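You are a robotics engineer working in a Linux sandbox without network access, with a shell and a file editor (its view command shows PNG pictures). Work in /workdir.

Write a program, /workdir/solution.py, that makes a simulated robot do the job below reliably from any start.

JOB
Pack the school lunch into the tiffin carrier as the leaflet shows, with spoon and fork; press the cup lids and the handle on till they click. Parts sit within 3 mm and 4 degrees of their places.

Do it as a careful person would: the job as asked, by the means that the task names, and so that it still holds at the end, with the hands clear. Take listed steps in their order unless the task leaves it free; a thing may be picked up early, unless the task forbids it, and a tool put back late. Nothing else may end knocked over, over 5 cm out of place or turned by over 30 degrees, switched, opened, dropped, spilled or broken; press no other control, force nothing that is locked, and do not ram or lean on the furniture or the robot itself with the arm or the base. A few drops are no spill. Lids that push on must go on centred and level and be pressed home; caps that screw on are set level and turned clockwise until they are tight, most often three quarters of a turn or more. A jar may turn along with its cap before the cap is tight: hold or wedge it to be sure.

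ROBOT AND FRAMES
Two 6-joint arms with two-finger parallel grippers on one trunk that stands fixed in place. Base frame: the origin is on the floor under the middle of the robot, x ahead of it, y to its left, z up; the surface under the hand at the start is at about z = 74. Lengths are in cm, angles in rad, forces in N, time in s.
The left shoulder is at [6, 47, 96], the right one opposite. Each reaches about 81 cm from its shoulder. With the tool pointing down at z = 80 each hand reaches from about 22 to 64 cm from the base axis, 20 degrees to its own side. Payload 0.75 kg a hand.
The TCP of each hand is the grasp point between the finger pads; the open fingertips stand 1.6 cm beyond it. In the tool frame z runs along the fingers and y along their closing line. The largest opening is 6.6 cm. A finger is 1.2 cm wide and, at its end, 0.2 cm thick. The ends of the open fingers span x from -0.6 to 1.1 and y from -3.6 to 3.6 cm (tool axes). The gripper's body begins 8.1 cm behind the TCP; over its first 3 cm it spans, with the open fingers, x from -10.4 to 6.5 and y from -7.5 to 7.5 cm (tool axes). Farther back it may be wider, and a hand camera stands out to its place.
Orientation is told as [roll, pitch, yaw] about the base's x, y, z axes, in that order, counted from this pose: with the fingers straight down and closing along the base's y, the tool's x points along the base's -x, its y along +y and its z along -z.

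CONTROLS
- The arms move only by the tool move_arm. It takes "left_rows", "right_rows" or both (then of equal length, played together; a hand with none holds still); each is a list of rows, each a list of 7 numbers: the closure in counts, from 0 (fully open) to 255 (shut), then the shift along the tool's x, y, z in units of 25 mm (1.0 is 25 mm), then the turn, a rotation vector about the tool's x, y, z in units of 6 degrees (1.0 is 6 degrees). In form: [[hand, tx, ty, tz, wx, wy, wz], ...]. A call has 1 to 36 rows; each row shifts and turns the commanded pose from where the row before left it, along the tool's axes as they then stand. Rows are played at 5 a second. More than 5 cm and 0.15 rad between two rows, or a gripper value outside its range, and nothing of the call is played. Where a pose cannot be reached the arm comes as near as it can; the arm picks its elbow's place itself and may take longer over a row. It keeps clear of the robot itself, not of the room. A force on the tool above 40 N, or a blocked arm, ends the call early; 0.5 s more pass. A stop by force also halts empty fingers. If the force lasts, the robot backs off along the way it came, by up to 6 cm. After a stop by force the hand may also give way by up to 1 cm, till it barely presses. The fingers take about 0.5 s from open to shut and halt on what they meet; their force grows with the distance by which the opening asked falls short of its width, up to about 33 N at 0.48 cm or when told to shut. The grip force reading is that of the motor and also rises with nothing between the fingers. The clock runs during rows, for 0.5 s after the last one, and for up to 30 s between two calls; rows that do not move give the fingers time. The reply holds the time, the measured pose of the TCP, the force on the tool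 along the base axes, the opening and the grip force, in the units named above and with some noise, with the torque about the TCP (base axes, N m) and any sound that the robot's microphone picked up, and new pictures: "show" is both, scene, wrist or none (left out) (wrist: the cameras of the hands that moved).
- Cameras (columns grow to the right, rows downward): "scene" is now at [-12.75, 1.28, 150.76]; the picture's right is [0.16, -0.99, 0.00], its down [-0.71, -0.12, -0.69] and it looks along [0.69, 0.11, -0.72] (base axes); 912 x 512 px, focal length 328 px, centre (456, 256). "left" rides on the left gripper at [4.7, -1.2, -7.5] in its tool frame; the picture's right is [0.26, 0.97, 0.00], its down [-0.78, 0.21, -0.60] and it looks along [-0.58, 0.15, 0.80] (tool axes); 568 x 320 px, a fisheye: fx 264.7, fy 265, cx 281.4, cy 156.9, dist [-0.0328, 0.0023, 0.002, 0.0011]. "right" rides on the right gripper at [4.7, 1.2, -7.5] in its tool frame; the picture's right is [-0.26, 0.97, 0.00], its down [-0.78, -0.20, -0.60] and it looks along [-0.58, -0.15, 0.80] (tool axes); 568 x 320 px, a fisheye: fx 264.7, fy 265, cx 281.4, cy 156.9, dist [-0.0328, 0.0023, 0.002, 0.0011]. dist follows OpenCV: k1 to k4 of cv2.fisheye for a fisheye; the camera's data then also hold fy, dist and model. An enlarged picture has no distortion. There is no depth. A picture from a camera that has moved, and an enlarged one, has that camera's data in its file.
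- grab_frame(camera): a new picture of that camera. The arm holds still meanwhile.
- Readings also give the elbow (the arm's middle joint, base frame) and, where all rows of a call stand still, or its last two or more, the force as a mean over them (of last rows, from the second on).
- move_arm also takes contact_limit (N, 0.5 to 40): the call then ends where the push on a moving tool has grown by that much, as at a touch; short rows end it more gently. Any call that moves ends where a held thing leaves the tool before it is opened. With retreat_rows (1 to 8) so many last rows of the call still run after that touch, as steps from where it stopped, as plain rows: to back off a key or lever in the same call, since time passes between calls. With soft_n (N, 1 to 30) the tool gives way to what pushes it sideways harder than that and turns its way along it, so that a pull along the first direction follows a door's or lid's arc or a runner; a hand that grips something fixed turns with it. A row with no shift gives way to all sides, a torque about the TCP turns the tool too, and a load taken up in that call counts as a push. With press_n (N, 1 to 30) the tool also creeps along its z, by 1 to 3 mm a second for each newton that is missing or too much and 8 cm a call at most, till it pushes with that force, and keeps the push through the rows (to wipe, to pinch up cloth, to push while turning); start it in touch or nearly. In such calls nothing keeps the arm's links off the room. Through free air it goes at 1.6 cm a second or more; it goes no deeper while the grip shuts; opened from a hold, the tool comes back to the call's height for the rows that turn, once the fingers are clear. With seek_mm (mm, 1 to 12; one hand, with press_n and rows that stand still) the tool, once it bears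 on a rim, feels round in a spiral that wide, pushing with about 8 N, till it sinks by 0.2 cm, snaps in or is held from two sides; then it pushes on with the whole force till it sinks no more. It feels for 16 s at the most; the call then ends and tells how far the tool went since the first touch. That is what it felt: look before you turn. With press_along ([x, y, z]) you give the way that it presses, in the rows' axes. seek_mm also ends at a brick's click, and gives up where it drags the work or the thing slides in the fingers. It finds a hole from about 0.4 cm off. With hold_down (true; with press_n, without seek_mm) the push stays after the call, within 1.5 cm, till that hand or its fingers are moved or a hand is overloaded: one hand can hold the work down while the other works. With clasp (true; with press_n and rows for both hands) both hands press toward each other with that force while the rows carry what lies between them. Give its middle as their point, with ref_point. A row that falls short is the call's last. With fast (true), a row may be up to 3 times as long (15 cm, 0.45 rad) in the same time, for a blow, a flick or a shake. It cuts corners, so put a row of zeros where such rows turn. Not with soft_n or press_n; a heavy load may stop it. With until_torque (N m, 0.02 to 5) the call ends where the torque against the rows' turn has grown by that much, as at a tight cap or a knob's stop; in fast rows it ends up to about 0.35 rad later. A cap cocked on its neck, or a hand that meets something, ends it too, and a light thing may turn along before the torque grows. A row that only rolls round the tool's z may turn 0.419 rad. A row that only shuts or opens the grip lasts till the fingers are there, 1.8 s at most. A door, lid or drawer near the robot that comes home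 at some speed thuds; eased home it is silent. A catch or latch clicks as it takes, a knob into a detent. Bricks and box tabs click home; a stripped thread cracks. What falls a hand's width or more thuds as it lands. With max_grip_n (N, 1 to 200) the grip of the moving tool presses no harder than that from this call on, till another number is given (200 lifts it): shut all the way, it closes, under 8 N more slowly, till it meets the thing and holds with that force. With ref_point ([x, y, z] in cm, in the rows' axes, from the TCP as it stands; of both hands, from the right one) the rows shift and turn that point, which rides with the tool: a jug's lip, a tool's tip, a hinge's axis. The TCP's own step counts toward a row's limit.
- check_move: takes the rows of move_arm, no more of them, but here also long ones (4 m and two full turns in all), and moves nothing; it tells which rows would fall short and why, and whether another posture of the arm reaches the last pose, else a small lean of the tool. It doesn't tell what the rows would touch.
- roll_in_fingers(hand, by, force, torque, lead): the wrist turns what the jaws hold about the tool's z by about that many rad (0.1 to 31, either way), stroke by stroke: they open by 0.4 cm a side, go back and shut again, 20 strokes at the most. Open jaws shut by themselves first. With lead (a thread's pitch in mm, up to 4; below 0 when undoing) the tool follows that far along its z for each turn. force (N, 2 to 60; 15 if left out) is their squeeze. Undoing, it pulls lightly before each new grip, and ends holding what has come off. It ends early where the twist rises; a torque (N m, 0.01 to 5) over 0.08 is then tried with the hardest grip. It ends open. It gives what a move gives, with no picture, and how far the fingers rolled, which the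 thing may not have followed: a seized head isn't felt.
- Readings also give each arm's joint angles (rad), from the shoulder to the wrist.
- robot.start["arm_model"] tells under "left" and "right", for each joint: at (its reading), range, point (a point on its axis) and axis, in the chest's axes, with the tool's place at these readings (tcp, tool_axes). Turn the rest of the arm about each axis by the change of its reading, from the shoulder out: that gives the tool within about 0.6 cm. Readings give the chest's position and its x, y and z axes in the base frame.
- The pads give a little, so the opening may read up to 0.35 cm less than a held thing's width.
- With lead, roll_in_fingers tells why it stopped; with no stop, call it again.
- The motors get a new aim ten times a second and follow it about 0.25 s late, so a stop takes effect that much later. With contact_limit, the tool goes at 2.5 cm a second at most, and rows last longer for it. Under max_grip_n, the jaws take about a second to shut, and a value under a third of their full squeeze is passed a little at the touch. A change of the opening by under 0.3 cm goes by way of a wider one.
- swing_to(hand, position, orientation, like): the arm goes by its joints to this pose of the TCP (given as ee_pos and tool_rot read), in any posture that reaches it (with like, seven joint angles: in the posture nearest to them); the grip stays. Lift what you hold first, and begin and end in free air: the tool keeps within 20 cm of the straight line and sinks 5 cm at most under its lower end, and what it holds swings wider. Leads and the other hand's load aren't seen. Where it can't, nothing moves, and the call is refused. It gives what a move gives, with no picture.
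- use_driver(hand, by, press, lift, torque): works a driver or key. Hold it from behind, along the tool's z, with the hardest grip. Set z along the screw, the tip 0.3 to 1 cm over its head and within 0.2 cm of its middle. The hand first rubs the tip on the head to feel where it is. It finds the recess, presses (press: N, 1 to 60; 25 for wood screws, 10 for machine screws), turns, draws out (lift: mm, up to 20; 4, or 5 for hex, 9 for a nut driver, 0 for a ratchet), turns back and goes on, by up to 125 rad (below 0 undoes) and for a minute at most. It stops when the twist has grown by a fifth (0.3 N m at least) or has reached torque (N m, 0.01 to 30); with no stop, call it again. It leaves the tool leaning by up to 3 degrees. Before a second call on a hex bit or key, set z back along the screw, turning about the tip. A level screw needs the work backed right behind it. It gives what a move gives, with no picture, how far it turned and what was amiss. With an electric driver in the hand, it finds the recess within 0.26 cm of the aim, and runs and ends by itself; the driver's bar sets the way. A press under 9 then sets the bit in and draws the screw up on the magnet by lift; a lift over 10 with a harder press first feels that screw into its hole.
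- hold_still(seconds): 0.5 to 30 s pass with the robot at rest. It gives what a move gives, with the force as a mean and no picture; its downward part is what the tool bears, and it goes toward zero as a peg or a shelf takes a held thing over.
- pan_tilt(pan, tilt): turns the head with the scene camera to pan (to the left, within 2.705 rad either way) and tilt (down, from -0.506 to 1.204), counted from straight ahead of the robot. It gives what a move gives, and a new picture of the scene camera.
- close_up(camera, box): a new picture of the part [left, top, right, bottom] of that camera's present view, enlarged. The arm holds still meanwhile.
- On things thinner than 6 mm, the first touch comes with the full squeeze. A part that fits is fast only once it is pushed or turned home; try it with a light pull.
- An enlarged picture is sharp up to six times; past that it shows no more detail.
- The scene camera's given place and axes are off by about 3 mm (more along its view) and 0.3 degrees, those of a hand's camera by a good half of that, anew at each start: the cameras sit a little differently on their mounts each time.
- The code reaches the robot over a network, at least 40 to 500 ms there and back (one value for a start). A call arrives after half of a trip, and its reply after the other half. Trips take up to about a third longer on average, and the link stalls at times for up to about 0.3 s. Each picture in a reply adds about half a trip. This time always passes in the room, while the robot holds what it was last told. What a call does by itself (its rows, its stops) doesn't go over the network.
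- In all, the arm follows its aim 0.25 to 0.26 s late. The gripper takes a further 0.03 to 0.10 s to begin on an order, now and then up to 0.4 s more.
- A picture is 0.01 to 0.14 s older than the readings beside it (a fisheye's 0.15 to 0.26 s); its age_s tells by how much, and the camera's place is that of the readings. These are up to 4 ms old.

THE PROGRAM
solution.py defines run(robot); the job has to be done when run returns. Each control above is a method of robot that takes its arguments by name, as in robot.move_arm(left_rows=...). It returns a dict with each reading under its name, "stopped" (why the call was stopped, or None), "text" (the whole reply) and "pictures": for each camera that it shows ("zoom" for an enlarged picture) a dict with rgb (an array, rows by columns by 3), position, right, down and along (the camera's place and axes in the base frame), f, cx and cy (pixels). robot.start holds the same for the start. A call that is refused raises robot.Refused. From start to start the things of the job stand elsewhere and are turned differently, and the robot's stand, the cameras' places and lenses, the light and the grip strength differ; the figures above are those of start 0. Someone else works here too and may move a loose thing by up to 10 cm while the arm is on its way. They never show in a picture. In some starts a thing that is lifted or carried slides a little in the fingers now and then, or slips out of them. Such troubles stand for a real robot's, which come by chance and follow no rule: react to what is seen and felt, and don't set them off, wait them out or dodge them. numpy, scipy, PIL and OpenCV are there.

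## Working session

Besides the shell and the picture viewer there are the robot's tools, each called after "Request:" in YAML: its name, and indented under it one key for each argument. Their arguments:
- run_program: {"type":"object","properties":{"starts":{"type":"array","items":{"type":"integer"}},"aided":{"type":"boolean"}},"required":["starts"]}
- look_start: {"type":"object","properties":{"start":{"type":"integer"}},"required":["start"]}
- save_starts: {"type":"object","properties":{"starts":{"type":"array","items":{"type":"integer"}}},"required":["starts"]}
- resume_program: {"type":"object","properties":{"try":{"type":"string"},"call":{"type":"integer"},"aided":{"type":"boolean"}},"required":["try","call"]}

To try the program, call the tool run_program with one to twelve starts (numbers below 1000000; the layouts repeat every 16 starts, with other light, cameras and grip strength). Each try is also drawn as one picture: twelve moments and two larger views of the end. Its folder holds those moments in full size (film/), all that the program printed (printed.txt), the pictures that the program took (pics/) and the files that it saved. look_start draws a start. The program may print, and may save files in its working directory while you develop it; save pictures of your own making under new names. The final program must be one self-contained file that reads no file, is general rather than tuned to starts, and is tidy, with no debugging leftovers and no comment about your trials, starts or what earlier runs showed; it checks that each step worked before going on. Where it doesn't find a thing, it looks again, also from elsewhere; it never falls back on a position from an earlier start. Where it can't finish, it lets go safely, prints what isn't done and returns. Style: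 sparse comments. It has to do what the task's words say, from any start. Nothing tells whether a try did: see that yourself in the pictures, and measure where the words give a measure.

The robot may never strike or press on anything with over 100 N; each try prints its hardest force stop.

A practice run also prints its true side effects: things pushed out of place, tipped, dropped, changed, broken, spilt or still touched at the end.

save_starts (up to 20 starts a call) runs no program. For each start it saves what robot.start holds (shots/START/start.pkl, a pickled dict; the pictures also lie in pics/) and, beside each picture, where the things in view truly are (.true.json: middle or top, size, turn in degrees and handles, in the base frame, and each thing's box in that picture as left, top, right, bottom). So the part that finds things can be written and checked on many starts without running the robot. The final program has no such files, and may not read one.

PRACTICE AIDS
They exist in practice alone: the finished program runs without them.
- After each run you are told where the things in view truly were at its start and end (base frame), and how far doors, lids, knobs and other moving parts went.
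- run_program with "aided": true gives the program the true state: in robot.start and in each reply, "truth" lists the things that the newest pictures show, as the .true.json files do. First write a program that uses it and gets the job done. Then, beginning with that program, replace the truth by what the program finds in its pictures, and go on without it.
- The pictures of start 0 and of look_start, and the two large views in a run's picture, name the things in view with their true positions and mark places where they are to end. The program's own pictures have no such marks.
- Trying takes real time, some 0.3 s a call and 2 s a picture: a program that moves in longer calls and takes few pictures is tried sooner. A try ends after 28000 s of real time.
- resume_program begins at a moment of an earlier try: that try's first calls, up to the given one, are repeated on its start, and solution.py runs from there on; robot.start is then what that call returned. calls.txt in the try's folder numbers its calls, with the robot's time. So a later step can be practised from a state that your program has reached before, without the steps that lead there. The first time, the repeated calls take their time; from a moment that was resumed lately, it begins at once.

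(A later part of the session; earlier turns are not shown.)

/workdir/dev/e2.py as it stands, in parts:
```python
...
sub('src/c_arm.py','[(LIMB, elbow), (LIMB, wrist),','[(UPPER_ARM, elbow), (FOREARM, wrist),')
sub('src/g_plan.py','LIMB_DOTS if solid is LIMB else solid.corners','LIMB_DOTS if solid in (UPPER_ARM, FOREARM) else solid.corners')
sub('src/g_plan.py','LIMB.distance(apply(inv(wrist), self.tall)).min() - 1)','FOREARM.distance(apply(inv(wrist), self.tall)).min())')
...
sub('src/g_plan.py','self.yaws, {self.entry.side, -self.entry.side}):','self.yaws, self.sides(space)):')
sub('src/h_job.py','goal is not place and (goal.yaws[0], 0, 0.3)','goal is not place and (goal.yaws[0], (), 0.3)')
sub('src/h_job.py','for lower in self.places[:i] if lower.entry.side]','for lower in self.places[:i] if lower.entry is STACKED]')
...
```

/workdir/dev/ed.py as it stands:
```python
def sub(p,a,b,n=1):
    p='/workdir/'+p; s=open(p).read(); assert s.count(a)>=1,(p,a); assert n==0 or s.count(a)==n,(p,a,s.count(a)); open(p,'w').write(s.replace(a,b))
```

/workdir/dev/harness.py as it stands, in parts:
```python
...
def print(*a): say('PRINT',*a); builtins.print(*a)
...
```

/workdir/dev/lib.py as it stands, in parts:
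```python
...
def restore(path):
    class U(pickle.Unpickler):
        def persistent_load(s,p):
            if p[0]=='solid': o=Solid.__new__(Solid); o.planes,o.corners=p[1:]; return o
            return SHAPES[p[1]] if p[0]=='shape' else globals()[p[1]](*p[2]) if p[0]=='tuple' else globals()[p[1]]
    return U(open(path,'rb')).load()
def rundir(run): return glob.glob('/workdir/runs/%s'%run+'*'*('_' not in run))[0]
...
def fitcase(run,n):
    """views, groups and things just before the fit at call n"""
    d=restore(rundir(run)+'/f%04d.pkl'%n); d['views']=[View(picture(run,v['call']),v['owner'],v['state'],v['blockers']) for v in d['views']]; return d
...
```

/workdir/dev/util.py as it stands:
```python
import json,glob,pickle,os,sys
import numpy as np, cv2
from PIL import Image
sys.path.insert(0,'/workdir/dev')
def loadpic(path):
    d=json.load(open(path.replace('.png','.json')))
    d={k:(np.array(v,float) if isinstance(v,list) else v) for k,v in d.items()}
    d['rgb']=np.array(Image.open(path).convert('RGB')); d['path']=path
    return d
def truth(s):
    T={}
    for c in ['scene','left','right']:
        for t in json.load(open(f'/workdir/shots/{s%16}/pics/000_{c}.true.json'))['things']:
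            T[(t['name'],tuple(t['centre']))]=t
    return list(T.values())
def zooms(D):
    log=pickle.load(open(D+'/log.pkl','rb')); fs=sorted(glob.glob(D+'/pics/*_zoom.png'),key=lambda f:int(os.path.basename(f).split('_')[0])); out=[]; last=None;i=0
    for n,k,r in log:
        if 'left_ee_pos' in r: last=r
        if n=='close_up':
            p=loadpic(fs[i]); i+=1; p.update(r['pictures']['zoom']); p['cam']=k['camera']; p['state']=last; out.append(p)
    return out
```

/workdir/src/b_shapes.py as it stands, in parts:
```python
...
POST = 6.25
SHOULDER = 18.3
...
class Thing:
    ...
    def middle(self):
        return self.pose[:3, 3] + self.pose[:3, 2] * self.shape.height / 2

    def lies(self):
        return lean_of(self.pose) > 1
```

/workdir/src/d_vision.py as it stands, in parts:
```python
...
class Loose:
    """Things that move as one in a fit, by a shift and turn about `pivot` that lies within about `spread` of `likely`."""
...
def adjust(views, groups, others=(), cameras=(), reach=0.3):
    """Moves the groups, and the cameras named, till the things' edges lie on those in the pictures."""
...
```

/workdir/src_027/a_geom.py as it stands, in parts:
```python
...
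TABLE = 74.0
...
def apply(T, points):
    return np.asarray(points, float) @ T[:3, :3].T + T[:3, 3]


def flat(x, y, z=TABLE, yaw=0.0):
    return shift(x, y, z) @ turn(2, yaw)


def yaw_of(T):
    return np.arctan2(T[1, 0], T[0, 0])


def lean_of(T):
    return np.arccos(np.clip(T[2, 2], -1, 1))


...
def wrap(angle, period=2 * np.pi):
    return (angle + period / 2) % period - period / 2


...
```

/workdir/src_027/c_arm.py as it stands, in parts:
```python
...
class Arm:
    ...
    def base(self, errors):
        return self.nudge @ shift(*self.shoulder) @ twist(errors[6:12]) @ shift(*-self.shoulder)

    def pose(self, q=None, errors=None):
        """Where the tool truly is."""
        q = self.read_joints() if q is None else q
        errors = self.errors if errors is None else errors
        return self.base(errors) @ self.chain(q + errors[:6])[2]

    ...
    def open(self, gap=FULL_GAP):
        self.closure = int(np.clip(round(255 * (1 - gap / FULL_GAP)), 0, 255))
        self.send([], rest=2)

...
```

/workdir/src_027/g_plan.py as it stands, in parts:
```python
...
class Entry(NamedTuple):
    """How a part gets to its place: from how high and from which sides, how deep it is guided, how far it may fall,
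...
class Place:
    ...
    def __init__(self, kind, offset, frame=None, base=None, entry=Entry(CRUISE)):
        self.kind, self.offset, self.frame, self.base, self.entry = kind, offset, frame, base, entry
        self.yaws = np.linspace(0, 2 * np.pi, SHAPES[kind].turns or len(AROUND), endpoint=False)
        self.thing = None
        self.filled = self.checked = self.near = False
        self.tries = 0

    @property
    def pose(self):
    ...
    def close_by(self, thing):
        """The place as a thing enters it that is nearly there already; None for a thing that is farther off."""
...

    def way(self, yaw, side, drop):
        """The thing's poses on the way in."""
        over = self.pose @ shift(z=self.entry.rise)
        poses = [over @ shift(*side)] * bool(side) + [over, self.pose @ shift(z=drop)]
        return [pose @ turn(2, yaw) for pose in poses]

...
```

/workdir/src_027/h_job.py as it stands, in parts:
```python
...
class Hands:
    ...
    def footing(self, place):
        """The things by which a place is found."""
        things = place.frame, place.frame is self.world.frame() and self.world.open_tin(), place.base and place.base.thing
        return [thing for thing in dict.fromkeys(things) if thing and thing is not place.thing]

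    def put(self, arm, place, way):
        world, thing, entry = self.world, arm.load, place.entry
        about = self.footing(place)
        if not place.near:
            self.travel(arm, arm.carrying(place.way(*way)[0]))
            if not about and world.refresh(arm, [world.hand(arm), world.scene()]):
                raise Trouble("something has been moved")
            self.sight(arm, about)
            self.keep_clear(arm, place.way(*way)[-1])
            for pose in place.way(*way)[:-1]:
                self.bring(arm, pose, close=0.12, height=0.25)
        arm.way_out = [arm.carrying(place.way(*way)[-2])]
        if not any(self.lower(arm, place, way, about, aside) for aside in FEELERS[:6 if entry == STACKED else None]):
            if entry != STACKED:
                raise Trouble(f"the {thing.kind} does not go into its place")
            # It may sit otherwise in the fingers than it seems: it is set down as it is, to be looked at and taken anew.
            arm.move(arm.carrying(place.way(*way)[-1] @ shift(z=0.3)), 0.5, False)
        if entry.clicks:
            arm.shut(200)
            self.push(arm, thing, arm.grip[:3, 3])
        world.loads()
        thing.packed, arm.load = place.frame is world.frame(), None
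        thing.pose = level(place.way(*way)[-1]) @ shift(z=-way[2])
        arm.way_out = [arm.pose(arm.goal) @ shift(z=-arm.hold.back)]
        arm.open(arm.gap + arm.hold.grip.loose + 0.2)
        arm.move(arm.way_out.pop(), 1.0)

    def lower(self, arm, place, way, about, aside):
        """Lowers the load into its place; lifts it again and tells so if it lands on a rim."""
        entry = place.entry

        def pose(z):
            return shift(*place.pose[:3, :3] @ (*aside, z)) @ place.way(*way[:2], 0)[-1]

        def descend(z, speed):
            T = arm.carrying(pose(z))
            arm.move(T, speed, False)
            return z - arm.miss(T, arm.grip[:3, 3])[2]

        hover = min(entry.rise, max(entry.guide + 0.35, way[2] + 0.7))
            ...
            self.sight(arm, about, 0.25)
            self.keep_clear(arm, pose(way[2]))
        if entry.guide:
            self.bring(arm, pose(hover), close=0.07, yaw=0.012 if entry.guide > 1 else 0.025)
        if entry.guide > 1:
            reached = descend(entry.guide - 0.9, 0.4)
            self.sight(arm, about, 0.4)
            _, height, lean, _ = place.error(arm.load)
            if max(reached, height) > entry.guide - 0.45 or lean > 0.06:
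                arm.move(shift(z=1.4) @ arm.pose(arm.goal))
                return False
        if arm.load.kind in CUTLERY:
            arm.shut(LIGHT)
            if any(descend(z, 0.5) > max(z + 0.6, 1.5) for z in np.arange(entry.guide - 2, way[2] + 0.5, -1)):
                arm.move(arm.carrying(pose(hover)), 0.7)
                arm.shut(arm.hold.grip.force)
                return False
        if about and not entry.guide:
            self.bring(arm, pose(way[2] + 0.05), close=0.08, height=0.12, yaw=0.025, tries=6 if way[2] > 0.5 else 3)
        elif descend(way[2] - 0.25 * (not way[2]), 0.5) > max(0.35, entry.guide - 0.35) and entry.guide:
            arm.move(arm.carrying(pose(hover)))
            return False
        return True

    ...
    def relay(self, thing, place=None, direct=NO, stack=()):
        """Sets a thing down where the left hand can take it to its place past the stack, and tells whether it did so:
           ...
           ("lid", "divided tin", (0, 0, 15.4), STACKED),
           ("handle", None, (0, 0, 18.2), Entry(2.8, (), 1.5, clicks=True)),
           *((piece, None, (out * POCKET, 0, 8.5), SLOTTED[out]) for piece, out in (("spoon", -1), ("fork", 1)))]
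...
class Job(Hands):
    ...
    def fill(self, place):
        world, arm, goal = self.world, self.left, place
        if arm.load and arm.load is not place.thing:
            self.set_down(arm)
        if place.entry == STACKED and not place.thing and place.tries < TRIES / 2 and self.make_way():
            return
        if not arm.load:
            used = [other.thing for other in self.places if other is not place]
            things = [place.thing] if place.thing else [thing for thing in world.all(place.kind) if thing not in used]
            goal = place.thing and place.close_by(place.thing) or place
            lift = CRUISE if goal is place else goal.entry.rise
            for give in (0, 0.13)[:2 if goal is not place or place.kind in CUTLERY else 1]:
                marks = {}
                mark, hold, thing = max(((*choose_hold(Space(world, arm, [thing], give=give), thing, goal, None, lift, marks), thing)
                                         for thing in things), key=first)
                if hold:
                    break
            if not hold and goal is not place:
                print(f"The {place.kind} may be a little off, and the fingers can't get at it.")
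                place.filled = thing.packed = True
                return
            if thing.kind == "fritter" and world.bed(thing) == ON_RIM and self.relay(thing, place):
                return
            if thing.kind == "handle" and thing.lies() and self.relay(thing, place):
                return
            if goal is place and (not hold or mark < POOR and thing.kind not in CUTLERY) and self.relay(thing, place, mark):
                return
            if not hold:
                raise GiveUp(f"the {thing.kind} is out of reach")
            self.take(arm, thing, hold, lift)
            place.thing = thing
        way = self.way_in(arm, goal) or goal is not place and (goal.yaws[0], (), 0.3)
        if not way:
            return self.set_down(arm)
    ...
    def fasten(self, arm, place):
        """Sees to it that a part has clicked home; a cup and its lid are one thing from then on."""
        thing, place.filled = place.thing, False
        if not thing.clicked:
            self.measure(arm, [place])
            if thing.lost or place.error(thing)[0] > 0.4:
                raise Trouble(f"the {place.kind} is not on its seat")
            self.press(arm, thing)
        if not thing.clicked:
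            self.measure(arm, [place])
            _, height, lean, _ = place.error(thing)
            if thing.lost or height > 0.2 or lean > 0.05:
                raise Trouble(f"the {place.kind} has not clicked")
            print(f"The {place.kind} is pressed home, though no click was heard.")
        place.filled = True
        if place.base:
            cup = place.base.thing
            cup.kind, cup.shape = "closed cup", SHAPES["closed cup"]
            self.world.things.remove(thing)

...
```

```bash
cd /workdir/dev; export OMP_NUM_THREADS=1 OPENBLAS_NUM_THREADS=1; cat > t92.py <<'E'
from lib import *
# estimate minus truth for each kind, after an affine map fitted to all things; then the frame's drift in later fits
E={}; later={}
for lg in sorted(glob.glob('/workdir/runs/02[2-7]*/log.txt')):
    run=lg.split('/')[-2]; fs=sorted(glob.glob(rundir(run)+'/f*.pkl'))
    if not fs or int(fs[0][-8:-4])>60: continue
    d=restore(fs[1]); 
    if not d['truth']: continue
    pairs=[]
    for t in d['things']:
        c=[x for x in d['truth'] if np.hypot(*(t.pose[:2,3]-x['centre'][:2]))<1.6]
        if len(c)==1 and t.kind not in('tray','stand','spoon','fork'): pairs.append((t.kind,t.pose[:2,3],np.array(c[0]['centre'][:2])))
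    A=np.array([[*p[2],1] for p in pairs]); B=np.array([p[1] for p in pairs]); ok=np.array([p[0]!='frame' for p in pairs])
    M=np.linalg.lstsq(A[ok],B[ok],rcond=None)[0]; R=B-A@M
    for p,r in zip(pairs,R): E.setdefault(p[0],[]).append(r)
    for f in fs[1:]:
        d=restore(f); F=[x for x in d['truth'] if 'frame' in x['name']]; fr=[t for t in d['things'] if t.kind=='frame'][0]
        if F: 
            k=sum(t.packed for t in d['things'] if t.shape.radius>5); al='x' if abs(np.cos(np.radians(F[0]['yaw'])))>.7 else 'y'
            e=fr.pose[:2,3]-np.r_[F[0]['centre'][:2],1]@M
            if np.hypot(*e)<.6: later.setdefault((al,k),[]).append(e)
for k,v in E.items(): print(k,len(v),np.mean(v,0),np.std(v,0))
for k,v in sorted(later.items()): print(k,len(v),np.mean(v,0),np.std(v,0))
E
time python3 t92.py
```

```text
frame 30 [-0.01 -0.  ] [0.05 0.04]
noodle tin 30 [0.02 0.01] [0.05 0.06]
divided tin 30 [-0.05 -0.02] [0.05 0.04]
plain tin 30 [0.03 0.04] [0.04 0.05]
lid 30 [ 0.04 -0.02] [0.03 0.03]
handle 30 [0.05 0.04] [0.03 0.04]
egg 60 [0.02 0.02] [0.04 0.04]
fritter 120 [-0.03 -0.03] [0.05 0.04]
sauce cup 30 [0.04 0.02] [0.03 0.03]
stew cup 30 [-0.02  0.03] [0.04 0.03]
('x', 0) 45 [-0.05 -0.02] [0.03 0.04]
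('x', 1) 120 [-0.01  0.  ] [0.07 0.03]
('x', 2) 218 [-0.04  0.01] [0.06 0.03]
('x', 3) 158 [-0.05 -0.01] [0.03 0.02]
('x', np.int64(4)) 69 [-0.08 -0.01] [0.07 0.02]
('x', np.int64(5)) 72 [-0.08 -0.01] [0.05 0.03]
('y', 0) 121 [-0.  0.] [0.05 0.04]
('y', 1) 349 [0.01 0.01] [0.08 0.05]
('y', 2) 650 [0. 0.] [0.08 0.05]
('y', 3) 783 [ 0. -0.] [0.07 0.04]
('y', np.int64(4)) 118 [ 0.02 -0.01] [0.07 0.04]
('y', np.int64(5)) 234 [-0.01  0.01] [0.08 0.07]
real	0m3.192s
user	0m2.577s
sys	0m0.274s
```

```bash
cd /workdir/dev; export OMP_NUM_THREADS=1 OPENBLAS_NUM_THREADS=1; grep -A3 "error handle" ../runs/022_start3/log.txt ../runs/022_start4/log.txt ../runs/025_start15/log.txt ../runs/023_start8/log.txt ../runs/027_start35/log.txt | grep move | cut -c1-120; cat > t93.py <<'E'
from lib import *
for n in (730,744,777,822,862,893,926,958,1011,1060):
  for lean,reach in ((.04,.5),(.12,.8)):
    d=fitcase('027_start40',n); V=d['views']; th={t.kind:t for t in d['things']}; h,fr,lid=th['handle'],th['frame'],th['lid']
    h.pose=flat(*h.pose[:2,3],TABLE+18.3,yaw_of(h.pose))
    G=[Loose([fr],[.12,.12,0,0,0,.018],riders=[lid]),Loose([lid],[.12,.12,0,0,0,0]),Loose([h],[.3,.3,.25,lean,lean,.1])]
    adjust(V,G,d['things'],[V[0].owner],reach)
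    T={t['name']:t for t in d['truth']}; H=T.get('carrier handle'); F=T.get('tiffin carrier frame')
    y=yaw_of(fr.pose)+wrap(np.radians(F['yaw'])-yaw_of(fr.pose),np.pi); Q=inv(flat(*F['centre'][:2],TABLE,y))
    print(n,lean,apply(inv(fr.pose),h.middle()),'%.0f'%np.degrees(lean_of(h.pose)),'%.2f'%G[2].support,'true',apply(Q,H['centre']),H['tilt'])
E
python3 t93.py
```

```text
../runs/022_start3/log.txt- 643 1234.4   move z22.4 [-0.01 -0.01 -0.48 | 0.5 0.3 0.1] F [0.9, 0.5, 5.6]
../runs/022_start3/log.txt- 644 1235.9 REPLY move_arm None heard: snap
../runs/022_start4/log.txt- 525  995.4   move z22.8 [-0.03 -0.04 -0.45 | -0.1 0.3 -0.1] F [12.7, -6.6, 4.1]
../runs/025_start15/log.txt- 647 1176.1   move z22.6 [-0.11 -0.02 -0.51 | 0.2 0.4 0.3] F [2.6, -1.0, 3.2]
../runs/023_start8/log.txt- 588 1085.6   move z22.9 [-0.14 -0.01 -0.25 | 0.1 0.4 -0.0] F [14.2, -7.2, 3.1]
../runs/027_start35/log.txt- 559 1283.6   move z22.7 [-0.08 -0.02 -0.50 | -0.0 0.3 -0.1] F [8.5, -4.6, 3.5]
730 0.04 [-0.59 -0.34 21.59] 2 0.50 true [-1.24 -0.27 21.1 ] 12
730 0.12 [-0.62 -0.34 21.59] 2 0.49 true [-1.24 -0.27 21.1 ] 12
744 0.04 [-0.54 -0.29 21.09] 8 0.65 true [-0.94 -0.3  21.1 ] 12
744 0.12 [-0.63 -0.24 20.9 ] 12 0.75 true [-0.94 -0.3  21.1 ] 12
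777 0.04 [-0.68 -0.11 20.89] 11 0.78 true [-1.03 -0.19 21.1 ] 12
777 0.12 [-0.71 -0.11 21.  ] 9 0.73 true [-1.03 -0.19 21.1 ] 12
822 0.04 [-0.56  0.03 21.75] 5 0.43 true [-1.39  0.15 21.1 ] 12
822 0.12 [-0.72  0.09 21.66] 3 0.44 true [-1.39  0.15 21.1 ] 12
862 0.04 [-0.    0.31 20.81] 4 0.53 true [-1.28  0.24 21.1 ] 12
862 0.12 [-0.11  0.28 20.92] 5 0.50 true [-1.28  0.24 21.1 ] 12
893 0.04 [-0.24  0.19 21.11] 3 0.46 true [-0.98  0.2  21.1 ] 12
893 0.12 [-0.51  0.14 21.11] 7 0.45 true [-0.98  0.2  21.1 ] 12
926 0.04 [-0.47  0.21 21.27] 2 0.52 true [-1.28  0.24 21.1 ] 12
926 0.12 [-0.5   0.2  21.28] 3 0.53 true [-1.28  0.24 21.1 ] 12
958 0.04 [-0.42  0.14 21.14] 3 0.50 true [-1.19  0.13 21.1 ] 12
958 0.12 [-0.37  0.11 21.08] 3 0.52 true [-1.19  0.13 21.1 ] 12
1011 0.04 [-0.79  0.03 21.51] 1 0.57 true [-1.4   0.05 21.1 ] 12
1011 0.12 [-0.82  0.03 21.5 ] 1 0.57 true [-1.4   0.05 21.1 ] 12
1060 0.04 [-0.63  0.01 21.36] 2 0.53 true [-1.3   0.04 21.1 ] 12
1060 0.12 [-0.68  0.02 21.27] 3 0.55 true [-1.3   0.04 21.1 ] 12
```

```bash
cd /workdir/dev; export OMP_NUM_THREADS=1 OPENBLAS_NUM_THREADS=1; cat > /tmp/e1.py <<'E'
from ed import sub
sub('src/h_job.py','''("handle", None, (0, 0, 18.2), Entry(2.8, (), 1.5, clicks=True)),''','''("handle", "lid", (0, 0, SHOULDER), Entry(2.7, (), 1.42, follows=0, clicks=True)),''')
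sub('src/h_job.py','''        if place.base:
            cup = place.base.thing''','''        if place.kind == "cup lid":
            cup = place.base.thing''')
sub('src/h_job.py','''        entry = place.entry

        def pose(z):''','''        entry, aside = place.entry, aside - place.astray

        def pose(z):''')
sub('src/h_job.py','''            if max(reached, height) > entry.guide - 0.45 or lean > 0.06:
''','''            if entry.clicks and reached > entry.guide - 0.45:
                place.touch(arm.load, self.world.whole.eye)
            if max(reached, height) > entry.guide - 0.45 or lean > 0.06:
''')
sub('src/h_job.py',"> max(0.35, entry.guide - 0.35) and entry.guide:","> 0.6 * entry.guide > 0:")
sub('src/h_job.py','''        about = self.footing(place)
        if not place.near:''','''        about, place.astray = self.footing(place), np.zeros(2)
        if not place.near:''')
sub('src/h_job.py','''            goal = place.thing and place.close_by(place.thing) or place
''','''            afresh = place.kind == "handle" and (things[0].lies() or things[0].pose[2, 3] > TABLE + 5)
            if afresh and self.relay(things[0], place):
                return
            goal = place.thing and place.close_by(place.thing) or place
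''')
sub('src/h_job.py','''            if thing.kind == "handle" and thing.lies() and self.relay(thing, place):
                return
''','')
sub('src/g_plan.py','''        self.tries = 0

''','''        self.tries, self.astray = 0, np.zeros(2)

''')
sub('src/g_plan.py','''    def way(self, yaw, side, drop):''','''    def touch(self, handle, eye):
        """Learns from a handle that rests on a post's tip how far it is from where it seems along the eye's line of sight."""
        low = self.entry.guide - apply(inv(self.pose) @ handle.pose, [(-POST, 0, 0), (POST, 0, 0)])[:, 2].max()
        sight = apply(inv(self.pose), eye)
        self.astray = np.clip(low, -0.4, 0.4) * sight[:2] / sight[2]

    def way(self, yaw, side, drop):''')
E
PYTHONPATH=. python3 /tmp/e1.py; cat > t94.py <<'E'
from lib import *
import importlib.util
old={}
for f in sorted(glob.glob('/workdir/src_027/[ab]*.py')): exec(open(f).read(),old)
res={}
for run in '027_start33 027_start34 027_start35 027_start38 027_start40 027_start45 025_start5 023_start9'.split():
    L=open(rundir(run)+'/log.txt').read().splitlines(); st=None; k=0
    for l in L:
        if ' TAKE ' in l: st=l.split()[4]; k=0
        if ' fit ' in l and st in('lid','handle'):
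            n=int(l.split()[0]); k+=1
            if st=='handle' and not (3<k<7): continue
            out=[]
            for mode in (0,1):
                d=fitcase(run,n); lid=[t for t in d['things'] if t.kind=='lid'][0]
                if not mode: lid.shape=old['SHAPES']['lid']
                G=d['groups']; g=[g for g in G if g.things[0] is lid]
                if not g: g=[Loose([lid],[.12,.12,0,0,0,0])]; G=G+g
                if len(G)>6: G=g
                adjust(d['views'],G,d['things'],[d['views'][0].owner],*d['a'][:1])
                out.append((g[0].support,g[0].count,*lid.pose[:3,3]))
            key=st,'held' if g[0].spread[3]>.005 and g[0].spread[0]<.2 else 'table' if lid.pose[2,3]<75 else 'stack'
            if out[1][1]>25: res.setdefault(key,[]).append([out[0][0],out[1][0],*np.subtract(out[1],out[0])[2:]])
for k,v in res.items(): print(k,len(v),'mean',np.mean(v,0),'min',np.min(v,0),'max',np.max(v,0))
E
time python3 t94.py
```

```text
('handle', 'table') 2 mean [ 0.85  0.9  -0.09  0.01 -0.  ] min [ 0.7   0.86 -0.09  0.01 -0.  ] max [ 0.99  0.94 -0.09  0.01 -0.  ]
('lid', 'table') 33 mean [ 0.8   0.83 -0.03 -0.01 -0.01] min [ 0.08  0.06 -0.32 -0.23 -0.02] max [0.95 0.92 0.08 0.02 0.  ]
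('lid', 'held') 50 mean [ 0.81  0.81 -0.01 -0.   -0.08] min [ 0.67  0.7  -0.07 -0.05 -0.17] max [0.91 0.92 0.09 0.04 0.01]
('lid', 'stack') 19 mean [ 0.81  0.79 -0.02  0.   -0.06] min [ 0.7   0.63 -0.09 -0.03 -0.18] max [0.89 0.9  0.05 0.04 0.  ]
('handle', 'stack') 48 mean [ 0.76  0.73 -0.14 -0.03  0.  ] min [ 0.5   0.62 -0.21 -0.06 -0.  ] max [0.87 0.83 0.03 0.04 0.  ]
real	1m7.875s
user	1m9.898s
sys	0m2.470s
```

```bash
cd /workdir/runs; for f in */log.txt; do awk -v f=${f%/*} '/ TAKE /{k=$5" "$6; t=$1} / PUT /{p=$1} /REPLY.*(slip|left the|leaves)/{print f, $1, k, "take@"t, "put@"p, substr($0,index($0,"move_arm"),90); n=6} n>0&&/FIND/{print "       ", substr($0,1,130); n=0}' $f; done | head -70
```

```text
019_start8 283 cup lid take@244 put@257 move_arm stopped in row 6 (left hand): the held thing left the tool; the commanded pose is
022_start1 482 lid [ take@469 put@481 move_arm stopped in row 7 (right hand): the held thing left the tool; the commanded pose i
         485  913.5 FIND lid True [51.04  1.1  84.5 ] -> [57.22 -9.83 74.  ]
022_start11 379 fritter [52.45 take@368 put@355 move_arm stopped in row 4 (left hand): the held thing left the tool; the commanded pose is
         383  802.8 FIND fritter True [52.63 37.82 75.63] -> [52.13 37.58 74.13]
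022_start11 407 fritter [51.89 take@397 put@355 move_arm stopped in row 4 (left hand): the held thing left the tool; the commanded pose is
         411  902.0 FIND fritter True [52.43 37.69 75.78] -> [52.27 37.82 74.08]
022_start11 422 fritter [46.3 take@411 put@355 move_arm stopped in row 4 (left hand): the held thing left the tool; the commanded pose is
         426  954.2 FIND fritter True [46.51 35.93 75.79] -> [46.61 36.05 74.08]
022_start11 438 fritter [46.61 take@426 put@355 move_arm stopped in row 4 (left hand): the held thing left the tool; the commanded pose is
         442 1002.9 FIND fritter True [46.57 35.98 76.17] -> [46.3  36.1  74.11]
022_start11 454 fritter [46.3 take@442 put@355 move_arm stopped in row 4 (left hand): the held thing left the tool; the commanded pose is
         458 1055.7 FIND fritter True [46.46 36.06 76.26] -> [46.13 36.   74.11]
022_start11 502 fritter [60.7 take@492 put@471 move_arm stopped in row 3 (left hand): the held thing left the tool; the commanded pose is
         506 1157.5 FIND fritter False [60.73 25.15 86.27] -> [60.73 25.15 86.27]
022_start11 523 fritter [60.8 take@508 put@522 move_arm stopped in row 5 (left hand): the held thing left the tool; the commanded pose is
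         527 1201.6 FIND fritter False [60.03 25.28 86.2 ] -> [60.03 25.28 86.2 ]
022_start11 568 fritter [46.78 take@557 put@541 move_arm stopped in row 4 (left hand): the held thing left the tool; the commanded pose is
         572 1330.9 FIND fritter True [46.97 61.72 75.27] -> [46.7  61.76 74.13]
022_start3 123 plain tin take@109 put@122 move_arm stopped in row 9 (left hand): the held thing left the tool; the commanded pose is
         125  256.6 FIND plain tin True [54.49 43.51 98.13] -> [56.58 43.09 74.  ]
022_start3 338 fritter [37.93 take@328 put@313 move_arm stopped in row 6 (left hand): the held thing left the tool; the commanded pose is
         342  642.3 FIND fritter True [38.13 48.56 79.74] -> [35.68 50.36 74.12]
022_start3 540 fritter [32.57 take@521 put@535 move_arm stopped in row 6 (left hand): the held thing left the tool; the commanded pose is
         544 1063.9 FIND fritter True [50.5  24.32 87.01] -> [50.94 24.81 85.21]
023_start10 437 fritter [55.41 take@420 put@436 move_arm stopped in row 3 (left hand): the held thing left the tool; the commanded pose is
         441 1042.1 FIND fritter False [55.72 25.54 85.53] -> [55.72 25.54 85.53]
023_start10 492 fritter [55.84 take@475 put@491 move_arm stopped in row 3 (left hand): the held thing left the tool; the commanded pose is
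         496 1189.0 FIND fritter False [55.23 24.76 84.82] -> [55.23 24.76 84.82]
024_start12 454 fritter [55.01 take@437 put@449 move_arm stopped in row 2 (left hand): the held thing left the tool; the commanded pose is
         458 1019.5 FIND fritter False [54.64 20.66 85.38] -> [54.64 20.66 85.38]
024_start12 498 fritter [54.61 take@488 put@474 move_arm stopped in row 3 (left hand): the held thing left the tool; the commanded pose is
         502 1109.0 FIND fritter False [54.58 20.68 85.53] -> [54.58 20.68 85.53]
024_start12 524 fritter [54.47 take@504 put@519 move_arm stopped in row 2 (left hand): the held thing left the tool; the commanded pose is
         528 1164.4 FIND fritter False [54.75 20.47 85.34] -> [54.75 20.47 85.34]
024_start12 807 fritter [54.61 take@793 put@806 move_arm stopped in row 1 (left hand): the held thing left the tool; the commanded pose is
         811 1621.7 FIND fritter False [54.72 24.3  85.63] -> [54.72 24.3  85.63]
024_start12 826 fritter [54.99 take@813 put@825 move_arm stopped in row 1 (left hand): the held thing left the tool; the commanded pose is
         830 1674.7 FIND fritter False [54.85 24.84 86.  ] -> [54.85 24.84 86.  ]
025_start14 42 noodle tin take@27 put@41 move_arm stopped in row 1 (left hand): the held thing left the tool; the commanded pose is
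          44  138.4 FIND noodle tin True [59.62 41.23 81.39] -> [57.54 40.76 73.99]
025_start14 511 handle [32.24 take@498 put@510 move_arm stopped in row 13 (left hand): the held thing left the tool; the commanded pose i
         513 1051.3 FIND handle False [41.22 16.59 99.99] -> [41.22 16.59 99.99]
025_start15 383 fritter [55.41 take@370 put@353 move_arm stopped in row 3 (left hand): the held thing left the tool; the commanded pose is
         387  698.9 FIND fritter False [55.46 20.82 86.  ] -> [55.46 20.82 86.  ]
025_start2 219 sauce cup take@206 put@188 move_arm stopped in row 8 (left hand): the held thing left the tool; the commanded pose is
         223  447.4 FIND sauce cup True [43.86  0.47 80.76] -> [44.51  2.16 74.  ]
027_start40 391 divided tin take@379 put@368 move_arm stopped in row 8 (left hand): the held thing left the tool; the commanded pose is
         395  730.8 FIND divided tin True [60.95  6.7  80.18] -> [60.69  5.84 74.  ]
027_start40 567 lid [ take@555 put@537 move_arm stopped in row 8 (right hand): the held thing left the tool; the commanded pose i
         572 1109.4 FIND lid True [ 58.52 -11.18  80.22] -> [ 58.5  -11.31  74.  ]
```

```bash
cd /workdir/runs; grep -n -E "DROP|FIND|PRINT|ALL" 027_start33/log.txt 027_start38/log.txt 027_start45/log.txt | cut -c1-200 | tail -50; ls 027_start33/ck* 027_start38/ck* 027_start45/ck* | tr '\n' ' '
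```

```text
027_start33/log.txt:487: 555 1036.1 DROP handle [48.14  9.51 97.72]
027_start33/log.txt:488: 555 1036.1 PRINT Trying again: dropped on purpose.
027_start33/log.txt:491: 556 1036.1 FIND handle True [48.5   8.96 92.99] -> [46.3   8.48 74.  ]
027_start33/log.txt:499: 566 1051.1 PRINT Trying again: the handle is not between the fingers.
027_start33/log.txt:512: 580 1073.8 PRINT Trying again: the handle is not between the fingers.
027_start33/log.txt:524: 592 1094.8 PRINT Trying again: the handle is not between the fingers.
027_start33/log.txt:536: 604 1115.4 PRINT Trying again: the handle is not between the fingers.
027_start33/log.txt:549: 616 1136.2 PRINT Trying again: the handle is not between the fingers.
027_start33/log.txt:558: 626 1149.2 PRINT Trying again: the handle is not where it was.
027_start33/log.txt:562: 629 1152.1 FIND handle False [46.19  8.44 73.99] -> [46.19  8.44 73.99]
027_start33/log.txt:563: 631 1174.2 FIND handle True [46.19  8.44 73.99] -> [46.16  8.38 74.  ]
027_start33/log.txt:566: 635 1185.5 FIND handle True [46.16  8.38 74.  ] -> [45.11  8.78 75.34]
027_start33/log.txt:567: 635 1185.5 PRINT Trying again: something has been moved.
027_start33/log.txt:570: 635 1185.5 PRINT Stopping: the handle is out of reach
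027_start33/log.txt:571: 636 1221.4 PRINT left: ['handle', 'spoon', 'fork']
027_start38/log.txt:36:  59  173.5 FIND egg True [41.7   9.89 74.  ] -> [39.79  4.36 73.97]
027_start38/log.txt:37:  59  173.5 PRINT Trying again: something has been moved.
027_start38/log.txt:448: 485 1042.6 DROP handle [46.43 25.34 98.96]
027_start38/log.txt:449: 485 1042.6 PRINT Trying again: dropped on purpose.
027_start38/log.txt:452: 486 1042.6 FIND handle True [46.6  26.59 94.28] -> [46.59 26.79 74.  ]
027_start38/log.txt:528: 573 1190.2 DROP fork [44.93 -2.66 94.84]
027_start38/log.txt:529: 573 1190.2 PRINT Trying again: dropped on purpose.
027_start38/log.txt:532: 574 1190.2 FIND fork True [44.74 -2.73 82.35] -> [45.58 -3.85 74.12]
027_start38/log.txt:533: 574 1190.2 PRINT Stopping: the fork is out of reach
027_start38/log.txt:534: 575 1211.9 PRINT left: ['fork']
027_start45/log.txt:470: 537 1217.0 PRINT Trying again: the spoon is not where it was.
027_start45/log.txt:474: 540 1221.7 FIND spoon False [35.87 -5.01 74.61] -> [35.87 -5.01 74.61]
027_start45/log.txt:475: 542 1240.2 FIND spoon True [35.87 -5.01 74.61] -> [36.03 -5.16 74.61]
027_start45/log.txt:487: 560 1275.0 DROP spoon [41.02  2.88 94.3 ]
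027_start45/log.txt:488: 560 1275.0 PRINT Trying again: dropped on purpose.
027_start45/log.txt:491: 561 1275.0 FIND spoon True [39.19  5.81 82.47] -> [32.91  2.08 74.12]
027_start45/log.txt:492: 561 1275.0 PRINT Stopping: the spoon is out of reach
027_start45/log.txt:493: 562 1298.7 PRINT left: ['spoon', 'fork']
027_start33/ck_111.pkl 027_start33/ck_139.pkl 027_start33/ck_167.pkl 027_start33/ck_194.pkl 027_start33/ck_227.pkl 027_start33/ck_255.pkl 027_start33/ck_27.pkl 027_start33/ck_287.pkl 027_start33/ck_324.pkl 027_start33/ck_350.pkl 027_start33/ck_383.pkl 027_start33/ck_405.pkl 027_start33/ck_429.pkl 027_start33/ck_456.pkl 027_start33/ck_482.pkl 027_start33/ck_511.pkl 027_start33/ck_52.pkl 027_start33/ck_539.pkl 027_start33/ck_555.pkl 027_start33/ck_569.pkl 027_start33/ck_583.pkl 027_start33/ck_595.pkl 027_start33/ck_607.pkl 027_start33/ck_619.pkl 027_start33/ck_628.pkl 027_start33/ck_635.pkl 027_start33/ck_84.pkl 027_start38/ck_112.pkl 027_start38/ck_140.pkl 027_start38/ck_168.pkl 027_start38/ck_192.pkl 027_start38/ck_218.pkl 027_start38/ck_246.pkl 027_start38/ck_27.pkl 027_start38/ck_279.pkl 027_start38/ck_305.pkl 027_start38/ck_329.pkl 027_start38/ck_354.pkl 027_start38/ck_385.pkl 027_start38/ck_415.pkl 027_start38/ck_438.pkl 027_start38/ck_466.pkl 027_start38/ck_485.pkl 027_start38/ck_516.pkl 027_start38/ck_54.pkl 027_start38/ck_555.pkl 027_start38/ck_573.pkl 027_start38/ck_59.pkl 027_start38/ck_85.pkl 027_start45/ck_114.pkl 027_start45/ck_137.pkl 027_start45/ck_163.pkl 027_start45/ck_189.pkl 027_start45/ck_218.pkl 027_start45/ck_245.pkl 027_start45/ck_27.pkl 027_start45/ck_271.pkl 027_start45/ck_307.pkl 027_start45/ck_335.pkl 027_start45/ck_367.pkl 027_start45/ck_401.pkl 027_start45/ck_434.pkl 027_start45/ck_462.pkl 027_start45/ck_492.pkl 027_start45/ck_530.pkl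 027_start45/ck_539.pkl 027_start45/ck_560.pkl 027_start45/ck_58.pkl 027_start45/ck_87.pkl 
```

```bash
cd /workdir; ls; wc -l src/*.py; ls runs | tail -20
```

```text
build.py
dev
mont.py
pics
runs
shots
solution.py
src
src_025
src_027
start0
    99 src/a_geom.py
   287 src/b_shapes.py
   274 src/c_arm.py
   283 src/d_vision.py
   220 src/e_find.py
   193 src/f_world.py
   326 src/g_plan.py
   570 src/h_job.py
  2252 total
023_start9
024_start12
025_start10
025_start13
025_start14
025_start15
025_start2
025_start5
026_start17
026_start18
026_start21
026_start22
026_start24
026_start29
027_start33
027_start34
027_start35
027_start38
027_start40
027_start45
```

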